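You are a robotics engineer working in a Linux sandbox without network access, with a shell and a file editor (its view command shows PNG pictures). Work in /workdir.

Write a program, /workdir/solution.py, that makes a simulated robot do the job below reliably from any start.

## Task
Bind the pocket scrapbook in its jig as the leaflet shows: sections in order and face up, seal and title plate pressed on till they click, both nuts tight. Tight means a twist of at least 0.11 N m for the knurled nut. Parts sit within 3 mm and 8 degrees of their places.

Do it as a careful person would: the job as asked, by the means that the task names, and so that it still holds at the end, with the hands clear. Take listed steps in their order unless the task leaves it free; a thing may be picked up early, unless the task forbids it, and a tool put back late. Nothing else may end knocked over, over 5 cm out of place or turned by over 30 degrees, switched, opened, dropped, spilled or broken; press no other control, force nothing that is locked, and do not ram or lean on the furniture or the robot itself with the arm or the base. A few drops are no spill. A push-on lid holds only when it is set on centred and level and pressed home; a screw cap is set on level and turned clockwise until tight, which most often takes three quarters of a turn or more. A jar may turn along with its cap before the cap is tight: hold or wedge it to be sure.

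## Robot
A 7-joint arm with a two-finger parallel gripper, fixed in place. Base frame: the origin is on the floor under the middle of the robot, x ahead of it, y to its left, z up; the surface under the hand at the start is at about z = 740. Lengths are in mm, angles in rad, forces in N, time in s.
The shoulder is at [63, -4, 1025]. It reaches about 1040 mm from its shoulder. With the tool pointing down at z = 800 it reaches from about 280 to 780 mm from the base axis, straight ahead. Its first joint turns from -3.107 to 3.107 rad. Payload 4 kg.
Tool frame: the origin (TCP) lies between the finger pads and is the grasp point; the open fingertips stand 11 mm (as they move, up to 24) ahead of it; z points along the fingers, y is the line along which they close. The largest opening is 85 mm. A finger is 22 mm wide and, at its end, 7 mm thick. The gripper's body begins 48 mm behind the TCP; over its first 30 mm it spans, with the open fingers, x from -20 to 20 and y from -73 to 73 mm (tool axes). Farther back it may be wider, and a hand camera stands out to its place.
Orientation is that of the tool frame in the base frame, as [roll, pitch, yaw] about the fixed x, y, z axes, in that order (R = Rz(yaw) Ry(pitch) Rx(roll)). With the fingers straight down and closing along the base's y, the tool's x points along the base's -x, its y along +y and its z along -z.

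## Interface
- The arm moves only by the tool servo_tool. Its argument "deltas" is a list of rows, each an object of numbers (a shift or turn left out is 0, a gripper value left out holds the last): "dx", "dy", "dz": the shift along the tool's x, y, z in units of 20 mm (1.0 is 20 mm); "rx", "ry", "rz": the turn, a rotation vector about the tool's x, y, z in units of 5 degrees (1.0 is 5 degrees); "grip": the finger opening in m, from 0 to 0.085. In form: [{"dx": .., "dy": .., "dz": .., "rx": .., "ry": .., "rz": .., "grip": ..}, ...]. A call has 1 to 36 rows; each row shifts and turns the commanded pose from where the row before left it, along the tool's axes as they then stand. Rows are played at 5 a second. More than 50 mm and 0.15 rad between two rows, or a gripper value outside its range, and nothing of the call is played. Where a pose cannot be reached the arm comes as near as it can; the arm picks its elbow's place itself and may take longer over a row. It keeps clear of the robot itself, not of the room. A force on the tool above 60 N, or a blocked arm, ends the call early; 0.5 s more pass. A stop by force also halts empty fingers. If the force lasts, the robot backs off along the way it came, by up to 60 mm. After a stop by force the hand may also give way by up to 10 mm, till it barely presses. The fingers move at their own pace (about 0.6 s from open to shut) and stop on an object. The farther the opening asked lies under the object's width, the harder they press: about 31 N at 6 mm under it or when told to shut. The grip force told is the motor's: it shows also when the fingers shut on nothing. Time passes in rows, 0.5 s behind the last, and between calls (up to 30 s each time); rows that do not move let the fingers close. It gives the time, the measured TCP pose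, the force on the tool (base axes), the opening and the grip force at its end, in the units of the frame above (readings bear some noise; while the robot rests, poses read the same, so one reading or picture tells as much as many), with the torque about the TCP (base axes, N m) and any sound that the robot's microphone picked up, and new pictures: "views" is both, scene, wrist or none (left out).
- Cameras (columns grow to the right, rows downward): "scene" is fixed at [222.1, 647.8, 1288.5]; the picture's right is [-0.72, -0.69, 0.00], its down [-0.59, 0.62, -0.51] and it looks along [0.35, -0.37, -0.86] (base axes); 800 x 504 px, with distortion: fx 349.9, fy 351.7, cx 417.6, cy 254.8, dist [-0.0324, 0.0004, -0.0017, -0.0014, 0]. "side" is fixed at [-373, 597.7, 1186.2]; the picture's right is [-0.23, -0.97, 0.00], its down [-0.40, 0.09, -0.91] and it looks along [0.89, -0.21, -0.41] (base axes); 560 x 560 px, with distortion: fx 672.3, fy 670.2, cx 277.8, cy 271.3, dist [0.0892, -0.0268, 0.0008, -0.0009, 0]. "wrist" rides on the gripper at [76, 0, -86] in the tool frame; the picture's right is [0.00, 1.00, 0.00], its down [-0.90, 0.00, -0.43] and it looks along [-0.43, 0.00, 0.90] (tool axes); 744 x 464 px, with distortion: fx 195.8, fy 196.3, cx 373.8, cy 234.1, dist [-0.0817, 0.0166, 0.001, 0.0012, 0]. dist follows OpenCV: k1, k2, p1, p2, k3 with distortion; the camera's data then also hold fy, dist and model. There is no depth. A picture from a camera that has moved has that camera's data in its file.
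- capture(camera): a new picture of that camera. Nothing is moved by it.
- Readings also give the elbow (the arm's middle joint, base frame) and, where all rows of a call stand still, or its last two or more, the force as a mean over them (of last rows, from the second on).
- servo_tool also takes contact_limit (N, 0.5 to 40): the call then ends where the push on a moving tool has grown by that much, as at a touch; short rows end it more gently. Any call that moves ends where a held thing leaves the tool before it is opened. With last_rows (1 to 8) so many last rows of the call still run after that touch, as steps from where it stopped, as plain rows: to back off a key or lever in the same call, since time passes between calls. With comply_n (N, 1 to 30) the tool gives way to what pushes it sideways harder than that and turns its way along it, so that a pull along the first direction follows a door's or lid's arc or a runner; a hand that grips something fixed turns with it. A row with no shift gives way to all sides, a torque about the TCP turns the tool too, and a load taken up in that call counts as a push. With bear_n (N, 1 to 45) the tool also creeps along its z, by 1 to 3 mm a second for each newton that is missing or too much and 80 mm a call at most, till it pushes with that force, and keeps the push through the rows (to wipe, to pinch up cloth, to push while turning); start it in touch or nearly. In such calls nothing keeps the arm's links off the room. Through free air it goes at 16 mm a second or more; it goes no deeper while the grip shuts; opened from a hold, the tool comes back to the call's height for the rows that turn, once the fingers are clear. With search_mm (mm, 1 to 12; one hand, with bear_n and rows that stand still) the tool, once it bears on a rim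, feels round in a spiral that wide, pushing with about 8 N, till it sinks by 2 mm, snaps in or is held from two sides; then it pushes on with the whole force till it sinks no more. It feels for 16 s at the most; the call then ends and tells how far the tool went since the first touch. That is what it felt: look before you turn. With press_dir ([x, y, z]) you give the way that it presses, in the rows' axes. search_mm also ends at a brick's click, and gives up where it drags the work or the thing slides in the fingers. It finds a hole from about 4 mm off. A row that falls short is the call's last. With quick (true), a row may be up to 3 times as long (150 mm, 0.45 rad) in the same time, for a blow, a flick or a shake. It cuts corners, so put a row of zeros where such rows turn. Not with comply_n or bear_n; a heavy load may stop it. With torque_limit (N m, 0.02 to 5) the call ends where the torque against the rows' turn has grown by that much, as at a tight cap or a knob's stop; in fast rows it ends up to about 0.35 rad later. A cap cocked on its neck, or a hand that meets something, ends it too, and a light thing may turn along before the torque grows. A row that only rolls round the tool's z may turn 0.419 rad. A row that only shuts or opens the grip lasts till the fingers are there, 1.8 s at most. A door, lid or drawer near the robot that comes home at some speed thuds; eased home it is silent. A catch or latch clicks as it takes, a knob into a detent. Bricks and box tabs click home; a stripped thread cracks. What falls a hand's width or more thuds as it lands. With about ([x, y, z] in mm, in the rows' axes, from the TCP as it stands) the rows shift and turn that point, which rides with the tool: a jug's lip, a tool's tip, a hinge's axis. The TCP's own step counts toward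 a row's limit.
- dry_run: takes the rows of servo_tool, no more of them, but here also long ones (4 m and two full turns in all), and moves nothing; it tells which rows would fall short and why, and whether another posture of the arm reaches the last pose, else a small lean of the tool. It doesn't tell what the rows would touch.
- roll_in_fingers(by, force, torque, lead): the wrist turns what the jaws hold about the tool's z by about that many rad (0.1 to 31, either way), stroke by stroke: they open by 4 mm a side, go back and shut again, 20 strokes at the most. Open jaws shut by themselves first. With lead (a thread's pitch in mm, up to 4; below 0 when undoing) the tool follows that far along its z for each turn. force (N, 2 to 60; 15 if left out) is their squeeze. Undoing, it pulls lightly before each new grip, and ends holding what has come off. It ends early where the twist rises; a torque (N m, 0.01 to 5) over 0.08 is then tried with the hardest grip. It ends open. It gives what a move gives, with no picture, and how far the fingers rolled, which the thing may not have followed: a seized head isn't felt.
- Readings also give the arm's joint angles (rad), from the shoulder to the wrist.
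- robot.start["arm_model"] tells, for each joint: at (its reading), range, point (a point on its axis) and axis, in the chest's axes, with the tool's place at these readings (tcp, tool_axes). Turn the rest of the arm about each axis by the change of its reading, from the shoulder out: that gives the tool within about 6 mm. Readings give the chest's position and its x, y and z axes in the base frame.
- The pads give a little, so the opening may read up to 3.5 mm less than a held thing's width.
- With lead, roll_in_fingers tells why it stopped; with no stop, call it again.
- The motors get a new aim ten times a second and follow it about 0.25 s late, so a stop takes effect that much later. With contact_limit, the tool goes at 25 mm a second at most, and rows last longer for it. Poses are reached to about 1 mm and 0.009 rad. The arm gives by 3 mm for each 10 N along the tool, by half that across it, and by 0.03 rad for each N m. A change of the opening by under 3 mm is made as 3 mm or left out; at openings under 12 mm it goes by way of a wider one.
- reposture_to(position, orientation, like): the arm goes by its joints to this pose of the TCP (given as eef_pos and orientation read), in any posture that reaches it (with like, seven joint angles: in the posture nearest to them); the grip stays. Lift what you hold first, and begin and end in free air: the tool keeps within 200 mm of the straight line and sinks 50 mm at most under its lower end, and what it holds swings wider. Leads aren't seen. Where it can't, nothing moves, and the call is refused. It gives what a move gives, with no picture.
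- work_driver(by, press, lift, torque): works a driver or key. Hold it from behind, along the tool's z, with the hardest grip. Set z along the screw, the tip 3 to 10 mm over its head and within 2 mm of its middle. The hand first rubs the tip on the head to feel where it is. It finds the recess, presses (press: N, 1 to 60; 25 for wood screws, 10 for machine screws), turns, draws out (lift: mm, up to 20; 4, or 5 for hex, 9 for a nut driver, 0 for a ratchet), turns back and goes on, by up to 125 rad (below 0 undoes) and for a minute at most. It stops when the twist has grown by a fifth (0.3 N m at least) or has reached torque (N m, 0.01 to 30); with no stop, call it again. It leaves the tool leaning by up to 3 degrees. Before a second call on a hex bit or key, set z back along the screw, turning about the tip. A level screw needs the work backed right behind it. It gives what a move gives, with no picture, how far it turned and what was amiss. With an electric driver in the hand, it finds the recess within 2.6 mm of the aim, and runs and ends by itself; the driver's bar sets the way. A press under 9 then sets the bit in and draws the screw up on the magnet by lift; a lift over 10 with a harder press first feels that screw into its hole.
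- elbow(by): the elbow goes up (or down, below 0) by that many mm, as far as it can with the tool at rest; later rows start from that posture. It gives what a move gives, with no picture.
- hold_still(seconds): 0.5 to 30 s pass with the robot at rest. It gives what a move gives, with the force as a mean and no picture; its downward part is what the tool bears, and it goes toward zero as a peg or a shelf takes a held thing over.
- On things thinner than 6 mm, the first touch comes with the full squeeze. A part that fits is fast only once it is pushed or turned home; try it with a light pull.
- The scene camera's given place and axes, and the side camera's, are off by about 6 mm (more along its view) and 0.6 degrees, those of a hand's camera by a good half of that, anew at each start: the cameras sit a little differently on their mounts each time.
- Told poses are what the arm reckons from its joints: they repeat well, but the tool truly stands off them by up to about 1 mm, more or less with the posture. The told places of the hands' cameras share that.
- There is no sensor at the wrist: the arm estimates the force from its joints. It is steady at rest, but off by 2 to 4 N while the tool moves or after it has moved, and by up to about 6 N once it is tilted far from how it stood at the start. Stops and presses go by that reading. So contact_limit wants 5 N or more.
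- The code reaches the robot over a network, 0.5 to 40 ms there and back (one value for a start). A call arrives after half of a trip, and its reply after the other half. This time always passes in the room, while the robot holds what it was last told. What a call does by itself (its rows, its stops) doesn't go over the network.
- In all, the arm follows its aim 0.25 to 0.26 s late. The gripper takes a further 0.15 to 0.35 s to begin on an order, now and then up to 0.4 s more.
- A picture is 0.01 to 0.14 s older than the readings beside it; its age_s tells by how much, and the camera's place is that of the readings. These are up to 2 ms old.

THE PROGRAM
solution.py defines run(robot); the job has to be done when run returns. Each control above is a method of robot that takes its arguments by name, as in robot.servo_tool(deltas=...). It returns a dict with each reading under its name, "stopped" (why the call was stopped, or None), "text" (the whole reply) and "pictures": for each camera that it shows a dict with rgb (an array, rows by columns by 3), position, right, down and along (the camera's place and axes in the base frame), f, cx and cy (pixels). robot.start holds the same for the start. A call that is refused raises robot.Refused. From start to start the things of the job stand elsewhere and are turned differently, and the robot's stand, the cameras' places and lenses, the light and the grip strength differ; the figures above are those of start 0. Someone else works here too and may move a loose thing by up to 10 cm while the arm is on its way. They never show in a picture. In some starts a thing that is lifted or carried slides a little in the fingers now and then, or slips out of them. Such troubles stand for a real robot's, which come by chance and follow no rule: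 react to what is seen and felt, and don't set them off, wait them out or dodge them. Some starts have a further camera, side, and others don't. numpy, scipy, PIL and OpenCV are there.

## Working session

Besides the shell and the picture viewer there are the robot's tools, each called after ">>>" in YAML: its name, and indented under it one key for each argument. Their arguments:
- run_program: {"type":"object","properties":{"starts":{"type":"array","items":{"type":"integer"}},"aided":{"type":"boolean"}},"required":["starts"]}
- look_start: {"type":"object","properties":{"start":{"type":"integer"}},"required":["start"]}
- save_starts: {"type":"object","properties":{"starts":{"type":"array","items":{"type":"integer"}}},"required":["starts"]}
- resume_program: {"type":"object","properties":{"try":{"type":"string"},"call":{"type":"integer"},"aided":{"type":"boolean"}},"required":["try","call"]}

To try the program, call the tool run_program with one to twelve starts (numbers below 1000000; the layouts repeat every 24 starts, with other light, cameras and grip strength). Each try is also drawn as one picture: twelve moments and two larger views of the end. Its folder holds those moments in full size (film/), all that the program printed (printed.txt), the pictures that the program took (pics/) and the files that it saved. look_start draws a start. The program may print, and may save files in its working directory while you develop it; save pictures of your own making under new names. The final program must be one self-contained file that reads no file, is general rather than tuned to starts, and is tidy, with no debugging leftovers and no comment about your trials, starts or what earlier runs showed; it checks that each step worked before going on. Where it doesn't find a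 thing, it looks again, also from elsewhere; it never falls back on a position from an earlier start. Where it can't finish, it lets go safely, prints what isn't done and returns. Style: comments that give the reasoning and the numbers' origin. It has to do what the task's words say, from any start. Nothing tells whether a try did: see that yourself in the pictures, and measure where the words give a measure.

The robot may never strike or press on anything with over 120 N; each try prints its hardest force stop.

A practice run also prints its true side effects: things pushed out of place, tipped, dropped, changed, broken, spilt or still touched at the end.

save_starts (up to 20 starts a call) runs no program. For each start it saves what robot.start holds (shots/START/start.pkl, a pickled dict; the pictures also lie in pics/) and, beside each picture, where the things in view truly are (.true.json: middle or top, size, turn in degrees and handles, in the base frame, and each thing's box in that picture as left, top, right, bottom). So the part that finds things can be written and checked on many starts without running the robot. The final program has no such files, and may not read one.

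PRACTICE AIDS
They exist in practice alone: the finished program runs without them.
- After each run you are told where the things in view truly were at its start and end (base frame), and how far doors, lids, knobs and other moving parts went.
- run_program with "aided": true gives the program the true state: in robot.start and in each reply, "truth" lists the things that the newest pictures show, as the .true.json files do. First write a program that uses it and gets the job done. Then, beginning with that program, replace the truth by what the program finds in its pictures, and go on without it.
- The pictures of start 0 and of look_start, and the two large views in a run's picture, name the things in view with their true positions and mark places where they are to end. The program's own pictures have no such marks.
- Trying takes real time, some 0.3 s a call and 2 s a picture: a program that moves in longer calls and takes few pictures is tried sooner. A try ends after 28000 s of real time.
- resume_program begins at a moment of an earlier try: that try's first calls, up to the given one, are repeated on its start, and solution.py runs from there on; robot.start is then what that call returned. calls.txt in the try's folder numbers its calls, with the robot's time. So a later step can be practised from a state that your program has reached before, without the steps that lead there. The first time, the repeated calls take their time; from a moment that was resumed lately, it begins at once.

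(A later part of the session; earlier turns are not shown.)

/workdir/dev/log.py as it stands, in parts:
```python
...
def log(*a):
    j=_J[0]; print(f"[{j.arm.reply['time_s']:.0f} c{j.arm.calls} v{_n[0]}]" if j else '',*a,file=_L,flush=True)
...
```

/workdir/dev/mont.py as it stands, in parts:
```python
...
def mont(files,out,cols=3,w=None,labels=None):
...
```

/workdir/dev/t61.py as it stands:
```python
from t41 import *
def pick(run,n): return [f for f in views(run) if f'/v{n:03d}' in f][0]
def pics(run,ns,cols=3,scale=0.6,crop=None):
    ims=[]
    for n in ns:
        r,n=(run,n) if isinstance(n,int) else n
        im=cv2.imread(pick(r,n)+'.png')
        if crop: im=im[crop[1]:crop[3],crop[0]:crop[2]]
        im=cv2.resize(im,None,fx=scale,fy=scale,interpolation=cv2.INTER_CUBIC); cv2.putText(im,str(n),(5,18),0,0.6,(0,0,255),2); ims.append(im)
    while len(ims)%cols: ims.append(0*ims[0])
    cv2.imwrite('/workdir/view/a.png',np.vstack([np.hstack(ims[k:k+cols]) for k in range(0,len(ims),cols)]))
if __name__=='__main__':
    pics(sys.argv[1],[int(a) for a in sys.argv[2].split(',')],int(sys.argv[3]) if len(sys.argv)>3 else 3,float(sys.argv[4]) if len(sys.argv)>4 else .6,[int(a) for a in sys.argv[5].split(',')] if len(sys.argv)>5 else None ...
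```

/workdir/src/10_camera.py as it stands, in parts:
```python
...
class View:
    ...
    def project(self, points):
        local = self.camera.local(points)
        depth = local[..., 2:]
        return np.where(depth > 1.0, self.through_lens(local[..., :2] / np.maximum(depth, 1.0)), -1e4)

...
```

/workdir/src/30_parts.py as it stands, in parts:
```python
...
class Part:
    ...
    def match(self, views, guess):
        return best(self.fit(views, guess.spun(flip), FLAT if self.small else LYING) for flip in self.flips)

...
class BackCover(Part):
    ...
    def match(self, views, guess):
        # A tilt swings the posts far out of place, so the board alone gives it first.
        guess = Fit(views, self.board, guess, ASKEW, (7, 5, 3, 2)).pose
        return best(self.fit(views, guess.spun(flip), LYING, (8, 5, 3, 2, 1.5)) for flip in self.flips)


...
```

```bash
cd /workdir; cat > dev/seg.sh <<'E'
#!/bin/bash
# seg.sh RUN_start v0 v1 [n]: log lines between two view numbers
awk -v a=$2 -v b=$3 'match($0,/ v[0-9]+\]/){v=substr($0,RSTART+2,RLENGTH-3)+0; if(v>=a&&v<=b){sub(/^\[[0-9]+ /,"[");gsub(/  +/," ");print substr($0,1,'${5:-170}')}}' /workdir/runs/$1/log.txt | head -${4:-40}
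E
chmod +x dev/seg.sh; dev/seg.sh 031_start120 680 683 22 230; echo; dev/seg.sh 031_start122 93 104 30
```

```text
[c2413 v680] bookfit WEAK 1 (-1.9,3.0,758.1 y-0.0 t0.0) 0.62 0.99
[c2413 v680] REFIND BOOK
[c2418 v682] search (-2.8,3.0,760.7 y0.5 t0.0) 0.53 1.0
[c2418 v682] book (-2.8,3.0,760.7 y0.5 t0.0)
[c2420 v683] hold [ 0.2 0.2 -0.42] [ 0.06 0.23 -0.02] seen [-0.8 -0.21 -0.24] sup 0.68 0.71 op 15.3
[c2424 v683] offer (0, 0, 0) (-22.3,37.9,850.3 y60.6 t0.5) goal (-22.4,37.6,832.8 y60.5 t0.2)
[c2425 v683] feel set_nut True above goal 11.1 side [-0.15 0.07] F [1.7, 0.0, 0.9]
[c2426 v683] STOP stopped in row 4: it sank and bears again, or is held from two sides; the commanded pose is now the measured o (-19.8,35.1,840.7 y60.2 t0.5) [0.8, 2.1, 1.0] 14.7
[c2426 v683] bear 8 (-19.8,35.1,840.7 y60.2 t0.5) [0.8, 2.1, 1.0] False ['time_s: 4622.5', 'eef_pos: [405.4, 505.0, 840.7]', 'orientation: [-3.135, -0.005, 1.052]']
[c2429 v683] roll (-21.0,35.8,837.2 y27.5 t0.4) [-0.21, 0.17, 0.19] ['fingers rolled: 10.001', 'strokes: 5']
[c2434 v683] roll (-21.3,35.6,837.1 y-5.7 t0.5) [-0.24, -0.02, 0.01] ['fingers rolled: 10.001', 'strokes: 5']
[c2436 v683] roll (-21.0,34.8,837.7 y-38.5 t0.7) [-0.07, 0.22, 0.15] ['fingers rolled: 10.001', 'strokes: 5']
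[c2439 v683] STOP the twist at the wrist rose to the torque asked for (-21.1,35.4,837.7 y-80.0 t0.3) [1.6, 0.4, -0.4] 23.1
[c2439 v683] roll (-21.1,35.4,837.7 y-80.0 t0.3) [-0.1, 0.23, -0.04] ['fingers rolled: 7.313', 'strokes: 5', 'stopped: the twist at the wrist rose to the torque asked for']
[c2441 v683] feel touch True above goal 9.4 side [0.35 0.02] F [0.3, 0.2, 0.8]
[c2441 v683] TOUCH 5.4
[c2441 v683] SETBACK the nut isn't tight
[c2441 v683] recover NoneType (-21.8,37.9,846.5 y-80.0 t0.2) 0.0
[c2444 v683] feel nut_is_on False above goal -0.1 side [0.15 0.12] F [1.1, 1.5, 0.5]
[c2446 v683] NUT IS ON
[c2449 v683] STOP the twist at the wrist rose to the torque asked for (-20.3,35.5,837.8 y-82.6 t0.2) [1.4, 1.1, -0.5] 23.1
[c2449 v683] roll (-20.3,35.5,837.8 y-82.6 t0.2) [-0.24, 0.0, 0.06] ['fingers rolled: 0.035', 'strokes: 2', 'stopped: the twist at the wrist rose to the torque asked for']

[c312 v93] on_book [0.49 0.8 0.09] [-0.88 1.1 -0.22] sup 0.74 q 0.67
[c312 v93] == thread music section cpu 69
[c316 v95] locate q 0.84 (-267.7,-127.3,755.7 y-6.8 t0.0) from (-267.7,-127.2,755.3 y-6.8 t0.5)
[c317 v95] grasp music section (-267.7,-127.3,755.7 y-6.8 t0.0) side 90 lean [0. 0.] roll 9 cover 8.9 open 68 at [0. 0.] doubt 7.9
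[c320 v95] grip 44 54.0 [0.9, 0.9, 2.4]
[c321 v96] hold [-0.52 -0.48 0.05] [-0.12 -0.05 0.07] sup 0.92 0.92 op 54.0
[c323 v96] STOP stopped in row 13: the held thing left the tool; the commanded pose is now the measured one (0.2,-131.2,789.7 y88.3 t0.4) [-1.0, 0.2, -0.2] 44.3
[c323 v96] SETBACK stopped in row 13: the held thing left the tool; the commanded pose is now the measured one
[c323 v96] recover NoneType (0.2,-131.2,789.7 y88.3 t0.4) 44.3
[c328 v97] note music section [('(326.3,-36.1,755.0 y13.9 t1.2)', 0.88)]
[c328 v97] FORGET music section (237.7,11.9,761.0 y-73.7 t1.3)
[c332 v98] note music section [('(-60.8,-133.1,753.8 y-10.2 t17.6)', 0.84), ('(119.3,-93.9,755.4 y-164.2 t3.4)', 0.62)]
[c335 v99] note music section [('(-61.6,-132.5,753.7 y-10.7 t17.4)', 0.84), ('(2.8,-123.7,747.3 y175.0 t51.9)', 0.5)]
[c337 v100] locate q 0.83 (-61.6,-132.5,753.7 y-10.6 t19.4) from (-61.6,-132.5,753.7 y-10.7 t17.4)
[c338 v100] grasp music section (-61.6,-132.5,753.7 y-10.6 t19.4) side 90 lean [0. 0.] roll 31 cover 2.2 open 68 at [0. 0.] doubt 10.7
[c340 v100] feel reach_down True above goal 4.2 side [-1.06 0.26] F [-0.5, -0.5, 3.1]
[c340 v100] reach_down False (-61.6,-132.5,753.7 y-10.6 t19.4) over goal -2.6
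[c343 v101] note music section [('(-61.7,-132.3,753.9 y-10.5 t19.4)', 0.86), ('(-92.8,-183.1,774.8 y88.6 t52.7)', 0.72), ('(4.8,-123.7,744.6 y180.0 t57.1)', 0.51)]
[c345 v102] locate q 0.83 (-61.7,-132.3,753.9 y-10.5 t18.4) from (-61.7,-132.3,753.9 y-10.5 t19.4)
[c346 v102] grasp music section (-61.7,-132.3,753.9 y-10.5 t18.4) side 90 lean [0. 0.] roll 30 cover 2.9 open 68 at [ 0. 12.] doubt 10.0
[c348 v102] feel reach_down True above goal 4.0 side [-0.25 0.01] F [-0.5, 1.6, 3.1]
[c349 v102] reach_down True (-61.7,-132.3,753.9 y-10.5 t18.4) over goal 1.8
[c350 v102] grip 44 44.3 [-0.3, 0.8, 3.9]
[c351 v102] grip 68 68.3 [0.8, 0.2, 1.6]
[c355 v103] note music section [('(-60.5,-133.2,754.0 y-11.1 t18.3)', 0.86)]
[c357 v104] locate q 0.87 (-60.5,-133.2,753.9 y-11.0 t17.8) from (-60.5,-133.2,754.0 y-11.1 t18.3)
[c357 v104] DRAG music section (-60.5,-133.2,753.9 y-11.0 t17.8)
[c359 v104] feel drag True above goal 5.9 side [-0.22 -0.16] F [-1.7, 0.7, 2.3]
[c360 v104] wiped [-20.71 -14.01 0. ] (-79.4,-146.4,771.8 y47.8 t0.4) [2.8, 2.6, 5.6]
[c361 v104] FORGET music section (-60.5,-133.2,753.9 y-11.0 t17.8)
```

```bash
cd /workdir; dev/seg.sh 031_start122 104 104 22 | tail -16; echo; dev/seg.sh 031_start122 195 198 12; echo;  dev/seg.sh 031_start121 195 208 60 | grep -E "grasp|ASIDE|TOUCH|SETBACK|STOP|DRAG|roll" | head -16
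```

```text
[c364 v104] recover NoneType (-137.6,-252.7,857.7 y0.1 t50.5) 58.9
[c365 v104] elbow -1.42
[c371 v104] straighten swivel -0.06
[c374 v104] SETBACK the arm can't get there
[c374 v104] recover NoneType (-137.5,-251.2,867.1 y-0.1 t50.8) 58.9
[c375 v104] elbow -1.38
[c381 v104] straighten swivel -0.06
[c384 v104] SETBACK the arm can't get there
[c384 v104] recover NoneType (-138.0,-251.8,867.6 y-0.2 t50.7) 58.9
[c385 v104] elbow -0.97
[c391 v104] straighten swivel -0.07
[c394 v104] SETBACK the arm can't get there
[c394 v104] recover NoneType (-137.5,-251.7,858.8 y0.1 t50.6) 58.9
[c395 v104] elbow -1.42
[c401 v104] straighten swivel -0.06
[c404 v104] SETBACK the arm can't get there

[c820 v195] on_book [-0.16 0.39 0.73] [-0.14 0.42 -1. ] sup 0.77 q 0.73
[c820 v195] == thread dictionary section cpu 330
[c826 v198] locate q 0.84 (336.1,-29.0,755.5 y10.7 t0.0) from (336.3,-29.1,755.5 y11.0 t0.6)
[c826 v198] DRAG dictionary section (336.1,-29.0,755.5 y10.7 t0.0)
[c827 v198] elbow -0.35
[c834 v198] feel drag True above goal 11.8 side [0.86 0.64] F [-0.6, 3.4, 1.8]
[c835 v198] wiped [-49.11 -9.4 0. ] (286.2,-39.9,781.6 y32.4 t30.5) [2.6, 2.9, 7.4]
[c836 v198] FORGET dictionary section (336.1,-29.0,755.5 y10.7 t0.0)
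[c838 v198] elbow -0.51
[c840 v198] SETBACK the arm can't get there
[c840 v198] recover NoneType (-138.5,-252.4,866.8 y-0.2 t50.7) 68.9
[c841 v198] elbow -1.37

[c703 v198] grasp nut (362.3,124.8,746.5 y0.1 t0.0) side 45 lean [-0. 45.] roll 6 cover 4.0 open 30 at [6. 5.] doubt 2.4
[c715 v199] SET ASIDE at (121.0,30.6,753.5 y3.5 t0.0)
[c721 v201] grasp nut (123.5,31.1,755.7 y3.5 t0.0) side 45 lean [0. 0.] roll 3 cover 9.0 open 30 at [0. 0.] doubt 2.4
[c758 v208] STOP stopped in row 4: it sank and bears again, or is held from two sides; the commanded pose is now the measured o (-1.0,-10.8,837.2 y45.2 t0.8) [2.2, -1.0, 
[c762 v208] roll (-0.3,-11.2,841.9 y12.0 t0.8) [0.22, 0.27, 0.08] ['fingers rolled: 10.001', 'strokes: 5']
[c766 v208] roll (-0.8,-12.0,843.6 y-21.5 t0.5) [0.31, -0.34, 0.21] ['fingers rolled: 10.001', 'strokes: 5']
[c769 v208] roll (-0.2,-13.0,842.3 y-54.8 t0.6) [0.02, -0.29, 0.09] ['fingers rolled: 10.001', 'strokes: 5']
[c772 v208] roll (0.1,-12.1,843.0 y-87.5 t0.8) [0.06, -0.42, 0.07] ['fingers rolled: 10.001', 'strokes: 4']
[c775 v208] roll (0.4,-13.4,842.3 y-120.3 t0.3) [0.06, -0.35, 0.16] ['fingers rolled: 10.001', 'strokes: 4']
[c777 v208] roll (0.5,-11.9,842.7 y26.1 t0.5) [0.37, -0.26, 0.4] ['fingers rolled: 10.001', 'strokes: 5']
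[c781 v208] roll (-0.0,-11.1,842.4 y-7.1 t0.6) [0.26, -0.39, 0.15] ['fingers rolled: 10.001', 'strokes: 5']
[c781 v208] SETBACK the nut isn't tight
[c789 v208] roll (-0.8,-11.4,842.4 y-40.2 t0.1) [0.3, 0.01, 0.13] ['fingers rolled: 10.001', 'strokes: 5']
[c791 v208] roll (-0.6,-10.1,842.7 y-73.4 t0.5) [0.19, -0.19, 0.04] ['fingers rolled: 10.001', 'strokes: 5']
[c795 v208] roll (-0.9,-11.5,843.1 y-106.8 t0.8) [0.29, -0.31, 0.36] ['fingers rolled: 10.001', 'strokes: 4']
[c799 v208] roll (0.4,-12.1,843.0 y40.3 t0.3) [0.36, -0.12, 0.2] ['fingers rolled: 10.001', 'strokes: 5']
```

```bash
cd /workdir; dev/seg.sh 031_start121 189 208 75 | sed -n '1,200p' | grep -vE "roll \(|note nut|elbow" | cut -c1-200 | head -56; ls runs/031_start121/film
```

```text
[c646 v189] hold [ 0.07 0. -0.02] [ 0.03 -0. 0.01] seen [-1.2 0.61 0.17] sup 0.83 0.84 op 14.8
[c647 v189] offer (0, 0, 0) (0.0,59.5,849.6 y60.9 t0.1) goal (-0.1,59.3,836.8 y61.0 t0.0)
[c648 v189] feel set_nut True above goal 2.7 side [ 0.32 -0.86] F [-0.1, -0.6, -0.6]
[c649 v189] bear 8 (1.0,58.8,840.1 y60.2 t0.3) [-4.2, -0.6, 5.0] False ['time_s: 985.6', 'eef_pos: [425.9, 529.5, 840.1]', 'orientation: [-3.136, 0.0, 1.049]']
[c664 v189] STOP the twist at the wrist rose to the torque asked for (-0.2,57.6,841.9 y31.3 t0.5) [-0.4, -1.3, 0.2] 24.1
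[c666 v189] feel touch False above goal 4.6 side [0.38 0.49] F [-2.1, -3.8, 3.3]
[c666 v189] TOUCH 0.6
[c667 v189] == screw_on_nut cpu 180
[c684 v194] locate q 0.9 (341.5,138.9,741.4 y0.1 t0.0) from (340.5,137.7,750.5 y0.1 t0.0)
[c684 v194] DRAG nut (341.5,138.9,741.4 y0.1 t0.0)
[c687 v194] feel drag True above goal 21.5 side [0.46 1.02] F [-1.3, -0.6, -0.1]
[c688 v194] wiped [ 70.72 -70.71 0. ] (401.9,67.0,763.5 y40.6 t50.5) [-5.5, 1.7, 5.4]
[c689 v194] FORGET nut (341.5,138.9,741.4 y0.1 t0.0)
[c702 v198] locate q 0.93 (362.3,124.8,746.5 y0.1 t0.0) from (361.9,124.3,750.4 y0.1 t0.0)
[c703 v198] grasp nut (362.3,124.8,746.5 y0.1 t0.0) side 45 lean [-0. 45.] roll 6 cover 4.0 open 30 at [6. 5.] doubt 2.4
[c705 v198] feel reach_down True above goal 5.8 side [-0.01 -0.84] F [-0.5, 0.2, 0.1]
[c706 v198] reach_down True (362.3,124.8,746.4 y0.1 t0.0) over goal 0.2
[c707 v198] grip 6 16.0 [-1.3, 0.5, 0.3]
[c708 v199] hold MOVED [-1.07 -1.07 -0.11] [-0.03 -0.06 0.02] seen [-2.38 -0.32 -0.12] sup 0.98 0.69 op 16.0
[c713 v199] feel put_down True above goal 9.5 side [2.59 0.33] F [-0.4, 0.9, 1.2]
[c715 v199] SET ASIDE at (121.0,30.6,753.5 y3.5 t0.0)
[c720 v201] locate q 0.78 (123.5,31.1,755.7 y3.5 t0.0) from (123.3,31.0,753.5 y3.5 t0.0)
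[c721 v201] grasp nut (123.5,31.1,755.7 y3.5 t0.0) side 45 lean [0. 0.] roll 3 cover 9.0 open 30 at [0. 0.] doubt 2.4
[c724 v201] reach_down True (123.5,31.1,755.7 y3.5 t0.0) over goal -0.6
[c725 v201] grip 6 15.6 [-0.1, -0.1, -2.7]
[c726 v202] hold [0.31 0.31 0.74] [ 0.15 -0.02 -0.12] seen [-0.56 0.61 0.78] sup 0.95 0.89 op 15.6
[c729 v203] book (18.5,23.8,758.8 y-0.0 t0.0)
[c731 v204] hold [0.31 0.31 0.74] [ 0.15 -0.02 -0.12] seen [-0.56 0.61 0.78] sup 0.88 0.85 op 15.6
[c733 v204] offer (0, 0, 0) (-0.7,-11.5,848.9 y45.0 t0.1) goal (-0.8,-11.4,836.1 y45.1 t0.1)
[c734 v204] feel set_nut False above goal -0.4 side [0.59 0.28] F [0.2, -1.9, -0.5]
[c737 v205] book (18.1,23.6,758.9 y-0.0 t0.0)
[c739 v206] hold [0.31 0.31 0.74] [ 0.15 -0.02 -0.12] seen [-0.56 0.61 0.78] sup 0.89 0.9 op 15.6
[c744 v206] offer (0, 0, 0) (-1.2,-11.8,848.9 y45.2 t0.1) goal (-1.2,-11.6,836.1 y45.1 t0.1)
[c745 v206] feel set_nut False above goal 0.1 side [0.52 0.05] F [0.1, -0.8, 0.4]
[c748 v207] hold [0.31 0.31 0.74] [ 0.15 -0.02 -0.12] seen [-0.56 0.61 0.78] sup 0.88 0.88 op 15.6
[c751 v207] offer (1.1, 0, 0) (0.2,-11.5,848.9 y44.8 t0.1) goal (-0.1,-11.6,836.1 y45.1 t0.1)
[c752 v207] feel set_nut False above goal 0.2 side [0.22 0.45] F [-3.0, -0.9, -2.0]
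[c755 v208] hold [0.31 0.31 0.74] [ 0.15 -0.02 -0.12] seen [-0.56 0.61 0.78] sup 0.92 0.92 op 15.6
[c756 v208] offer (-1.1, 0, 0) (-2.4,-11.9,849.4 y45.3 t0.0) goal (-2.3,-11.6,836.1 y45.1 t0.1)
[c757 v208] feel set_nut True above goal 9.2 side [ 0.42 -0.15] F [-0.4, 0.1, 0.4]
[c758 v208] STOP stopped in row 4: it sank and bears again, or is held from two sides; the commanded pose is now the measured o (-1.0,-10.8,837.2 y45.2 t0.8) [2.2, -1.0, 
[c758 v208] bear 8 (-1.0,-10.8,837.2 y45.2 t0.8) [2.2, -1.0, -2.3] False ['time_s: 1320.1', 'eef_pos: [423.8, 459.9, 837.2]', 'orientation: [3.128, 0.0, 0.787]']
[c781 v208] SETBACK the nut isn't tight
[c781 v208] recover NoneType (-0.0,-11.1,842.4 y-7.1 t0.6) 24.1
[c784 v208] feel nut_is_on False above goal -0.3 side [-0.18 -0.12] F [-1.3, -0.5, -1.3]
[c786 v208] NUT IS ON
[c808 v208] SETBACK the nut isn't tight
00_0s.png
01_99s.png
02_163s.png
03_395s.png
04_608s.png
05_1038s.png
06_1320s.png
07_1921s.png
08_2474s.png
09_3567s.png
10_4260s.png
11_4814s.png
```

```bash
cd /workdir/dev; cat > t75.py <<'E'
from t61 import *
def crops(run,kinds,part,lo=0,hi=9999,half=16,step=.2):
    ims=[];lab=[]
    for l in open(f'/workdir/runs/{run}/data.jsonl'):
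        r=json.loads(l); n=int(r['view'][1:].split('_')[0])
        if r['part']==part and r['kind'] in kinds and lo<=n<=hi:
            v=lv(f'/workdir/runs/{run}/'+r['view'],None); u=v.project(np.array(r['p'])).round().astype(int)
            im=v.rgb[max(u[1]-half,0):u[1]+half,max(u[0]-half,0):u[0]+half,::-1].astype(np.uint8)
            if im.size: ims.append(cv2.resize(im,(150,150),interpolation=cv2.INTER_CUBIC)); lab.append(n)
    return ims,lab
if __name__=='__main__':
    ims,lab=crops(sys.argv[1],('measure','held'),sys.argv[2],int(sys.argv[3]),int(sys.argv[4]),int(sys.argv[5]))
    mont(ims,'/workdir/view/a.png',8,labels=lab)
E
python t75.py 031_start121 nut 183 206 20
```

```text
(no output)
```

View /workdir/view/a.png

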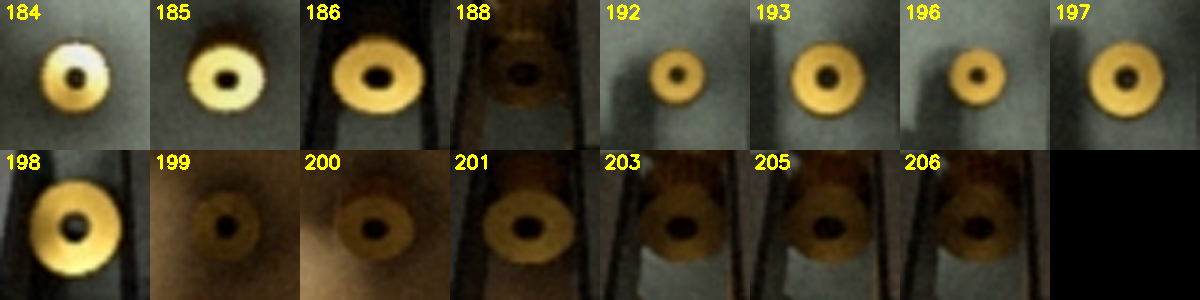

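```bash
cd /workdir; dev/seg.sh 031_start123 72 110 200 150 | grep -vE "feel|FORGET|elbow" | head -40; echo; dev/seg.sh 031_start127 50 80 200 150 | grep -vE "feel|FORGET|elbow|locate" | head -36
```

```text
[c209 v72] on_book [-0.46 -0. 0.77] [-0.4 -0.48 0.34] sup 0.84 q 0.82
[c209 v72] == thread postage section cpu 49
[c213 v74] locate q 0.92 (320.4,9.4,755.6 y-13.6 t0.0) from (320.4,9.4,755.7 y-13.5 t0.1)
[c214 v74] grasp postage section (320.4,9.4,755.6 y-13.6 t0.0) side 90 lean [0. 3.] roll 24 cover 9.3 open 68 at [ -0. -11.] doubt 5.3
[c217 v74] grip 44 54.1 [-0.7, -1.5, 0.7]
[c218 v75] hold [-0.43 0.32 -0.01] [-0.18 -0.07 -0.07] sup 0.94 0.94 op 54.1
[c221 v76] book (-0.7,0.2,758.8 y0.1 t0.0)
[c223 v76] DROPPED postage section book top 21 in ['offer', 'carry']
[c224 v76] STOP the held thing left the tool (injected) (29.9,-21.3,812.8 y90.3 t2.9) [-0.5, -0.9, 2.4] 62.7
[c224 v76] SETBACK the held thing left the tool (injected)
[c224 v76] recover NoneType (29.9,-21.3,812.8 y90.3 t2.9) 62.7
[c226 v76] TRUTH (75.7,-6.1,753.0 y-11.1 t0.0) tilt 18 [740.0, 765.0]
[c227 v77] note postage section [('(147.4,44.9,754.4 y-9.5 t0.2)', 0.95)]
[c229 v78] note postage section [('(148.0,45.8,755.0 y-9.4 t0.3)', 0.97), ('(74.9,-5.3,755.0 y-10.3 t19.0)', 0.89), ('(117.4,-91.0,755.3 y-12.6 t3.0)'
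[c231 v79] note postage section [('(148.3,45.6,755.0 y-9.4 t0.4)', 0.97), ('(75.5,-5.5,755.0 y-10.4 t19.0)', 0.89), ('(120.1,-92.8,750.9 y-11.7 t1.7)'
[c233 v80] locate q 0.86 (75.3,-5.7,754.9 y-10.5 t19.2) from (75.5,-5.5,755.0 y-10.4 t19.0)
[c235 v80] grasp postage section (75.3,-5.7,754.9 y-10.5 t19.2) side 90 lean [ 0. 20.] roll 6 cover 3.4 open 59 at [-0. -8.] doubt 4.9
[c237 v80] reach_down False (75.3,-5.7,754.9 y-10.5 t19.2) over goal 2.5
[c240 v81] note postage section [('(147.9,44.9,755.0 y-9.6 t0.2)', 0.97), ('(75.0,-6.2,754.2 y-10.9 t18.6)', 0.89), ('(25.9,-23.6,778.4 y178.7 t56.7)'
[c242 v82] locate q 0.86 (75.4,-6.1,754.5 y-10.8 t17.1) from (75.0,-6.2,754.2 y-10.9 t18.6)
[c243 v82] grasp postage section (75.4,-6.1,754.5 y-10.8 t17.1) side 90 lean [ 0. 45.] roll 2 cover 3.0 open 59 at [-0. -4.] doubt 5.5
[c245 v82] reach_down False (75.4,-6.1,754.5 y-10.8 t17.1) over goal 2.7
[c252 v83] note postage section [('(148.1,45.3,755.1 y-9.4 t0.3)', 0.97), ('(75.2,-5.7,754.9 y-10.6 t18.2)', 0.89), ('(87.0,57.6,756.4 y-11.0 t10.6)',
[c254 v84] locate q 0.9 (75.3,-5.7,754.6 y-10.7 t18.6) from (75.2,-5.7,754.9 y-10.6 t18.2)
[c254 v84] DRAG postage section (75.3,-5.7,754.6 y-10.7 t18.6)
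[c258 v84] wiped [ 14.14 -20.62 0. ] (79.8,17.9,782.3 y71.5 t0.4) [-2.8, 0.4, 5.4]
[c262 v85] note postage section [('(148.2,45.2,755.1 y-9.5 t0.2)', 0.97), ('(76.1,-1.5,754.8 y-10.3 t17.6)', 0.85), ('(8.0,4.3,804.0 y1.4 t4.4)', 0.54
[c264 v86] note postage section [('(148.1,45.2,755.7 y-9.5 t0.4)', 0.97), ('(75.9,-1.5,754.5 y-10.1 t16.6)', 0.92), ('(120.3,-92.7,757.4 y-10.8 t1.7)'
[c266 v87] locate q 0.92 (76.1,-1.6,754.8 y-10.1 t17.2) from (75.9,-1.5,754.5 y-10.1 t16.6)
[c267 v87] grasp postage section (76.1,-1.6,754.8 y-10.1 t17.2) side 90 lean [0. 6.] roll 9 cover 3.4 open 68 at [ -0. -11.] doubt 5.1
[c269 v87] reach_down False (76.1,-1.6,754.8 y-10.1 t17.2) over goal -0.9
[c273 v88] note postage section [('(148.1,45.4,755.6 y-9.5 t0.2)', 0.97), ('(76.0,-1.3,754.5 y-10.2 t17.4)', 0.92), ('(120.3,-92.2,757.4 y-10.8 t2.5)'
[c275 v89] locate q 0.91 (76.2,-1.4,754.7 y-10.1 t17.0) from (76.0,-1.3,754.5 y-10.2 t17.4)
[c276 v89] grasp postage section (76.2,-1.4,754.7 y-10.1 t17.0) side 90 lean [0. 6.] roll 9 cover 3.3 open 68 at [ -0. -11.] doubt 4.8
[c278 v89] reach_down False (76.2,-1.4,754.7 y-10.1 t17.0) over goal -0.8
[c281 v90] note postage section [('(148.1,45.2,755.7 y-9.5 t0.2)', 0.97), ('(75.9,-1.5,754.3 y-10.3 t17.1)', 0.93), ('(120.3,-92.5,757.4 y-10.8 t1.6)'
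[c283 v91] locate q 0.92 (76.0,-1.4,754.5 y-10.2 t16.9) from (75.9,-1.5,754.3 y-10.3 t17.1)
[c284 v91] grasp postage section (76.0,-1.4,754.5 y-10.2 t16.9) side 90 lean [0. 6.] roll 9 cover 3.2 open 68 at [ -0. -11.] doubt 4.8
[c286 v91] reach_down False (76.0,-1.4,754.5 y-10.2 t16.9) over goal -0.5
[c291 v92] note postage section [('(148.3,45.3,754.8 y-9.4 t0.4)', 0.97), ('(76.0,-1.5,754.6 y-10.2 t18.2)', 0.93), ('(-56.0,-11.1,774.2 y-175.9 t52.0

[c133 v50] on_book [ 0.29 -0.69 0.71] [-0.33 0.43 -0.21] sup 0.72 q 0.64
[c133 v50] == thread ledger section cpu 32
[c138 v52] grasp ledger section (233.2,-172.0,755.7 y-0.7 t0.0) side 90 lean [0. 0.] roll 61 cover 8.9 open 68 at [0. 0.] doubt 7.0
[c141 v52] grip 44 54.0 [0.2, -0.1, 0.3]
[c142 v53] hold [ 0.5 -0.3 0.45] [-0.17 -0.69 -0.1 ] sup 0.94 0.94 op 54.0
[c145 v54] book (-0.0,-0.4,758.2 y0.2 t0.0)
[c147 v54] DROPPED ledger section book top 12 in ['offer', 'carry']
[c148 v54] STOP the held thing left the tool (injected) (-0.6,0.0,841.5 y90.1 t0.6) [0.4, -1.5, 0.1] 63.6
[c148 v54] SETBACK the held thing left the tool (injected)
[c148 v54] recover NoneType (-0.6,0.0,841.5 y90.1 t0.6) 63.6
[c150 v54] TRUTH (16.9,-4.3,772.0 y-0.2 t0.0) tilt 0 [770.0, 774.0]
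[c153 v56] on_book [-0.19 0.72 32.28] [1.12 0.91 0.09] sup 0.57 q 0.34
[c155 v56] TOUCH -0.8
[c156 v56] bear 10 (-15.4,0.8,796.9 y90.1 t0.2) [-1.5, -0.7, 9.5] False
[c157 v56] == thread bus ticket section cpu 34
[c162 v58] grasp bus ticket section (-138.2,12.1,755.8 y-11.2 t0.0) side 90 lean [0. 0.] roll 12 cover 8.9 open 68 at [0. 0.] doubt 9.1
[c165 v58] grip 44 54.0 [0.6, -0.4, 0.4]
[c166 v59] hold [ 0.78 -0.05 0.12] [-0.09 0.1 0.19] sup 0.93 0.93 op 54.0
[c169 v60] bookfit WEAK 3 (0.1,-0.1,757.3 y-0.1 t0.0) 0.6 0.9
[c169 v60] book (0.1,-0.1,757.3 y-0.1 t0.0)
[c171 v60] DROPPED bus ticket section book top 16 in ['offer', 'carry']
[c172 v60] STOP the held thing left the tool (injected) (-0.9,0.2,842.6 y89.7 t0.2) [-1.8, -0.7, -0.5] 63.6
[c172 v60] SETBACK the held thing left the tool (injected)
[c172 v60] recover NoneType (-0.9,0.2,842.6 y89.7 t0.2) 63.6
[c174 v60] TRUTH (15.0,-4.1,777.0 y-0.2 t0.0) tilt 0 [774.0, 779.0]
[c177 v62] on_book [ 0.11 0.3 -2.6 ] [-3.02 -2.44 0.87] sup 0.53 q 0.41
[c179 v62] TOUCH -0.2
[c180 v62] bear 10 (-15.0,0.8,801.6 y89.7 t0.2) [-1.9, -1.6, 10.3] False
[c181 v62] == thread postage section cpu 36
[c192 v64] grasp postage section (327.8,-37.2,755.5 y-4.7 t0.0) side 90 lean [ 0. 35.] roll 53 cover 10.4 open 68 at [-0. -6.] doubt 4.1
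[c195 v64] grip 44 54.0 [-2.6, -1.0, -0.5]
[c196 v65] hold [ 0.44 0.52 -0.07] [-0.6 -0.46 0.38] sup 0.89 0.89 op 54.0
[c207 v65] SET ASIDE at (232.8,-171.3,755.4 y-0.9 t0.0)
[c213 v67] grasp postage section (234.3,-170.7,755.6 y-1.0 t0.0) side 90 lean [0. 0.] roll 61 cover 8.9 open 68 at [0. 0.] doubt 4.1
[c216 v67] grip 44 54.0 [0.9, 0.7, 0.1]
[c217 v68] hold [ 0.61 0.24 -0.25] [-0.25 0.14 0.43] sup 0.92 0.92 op 54.0
```

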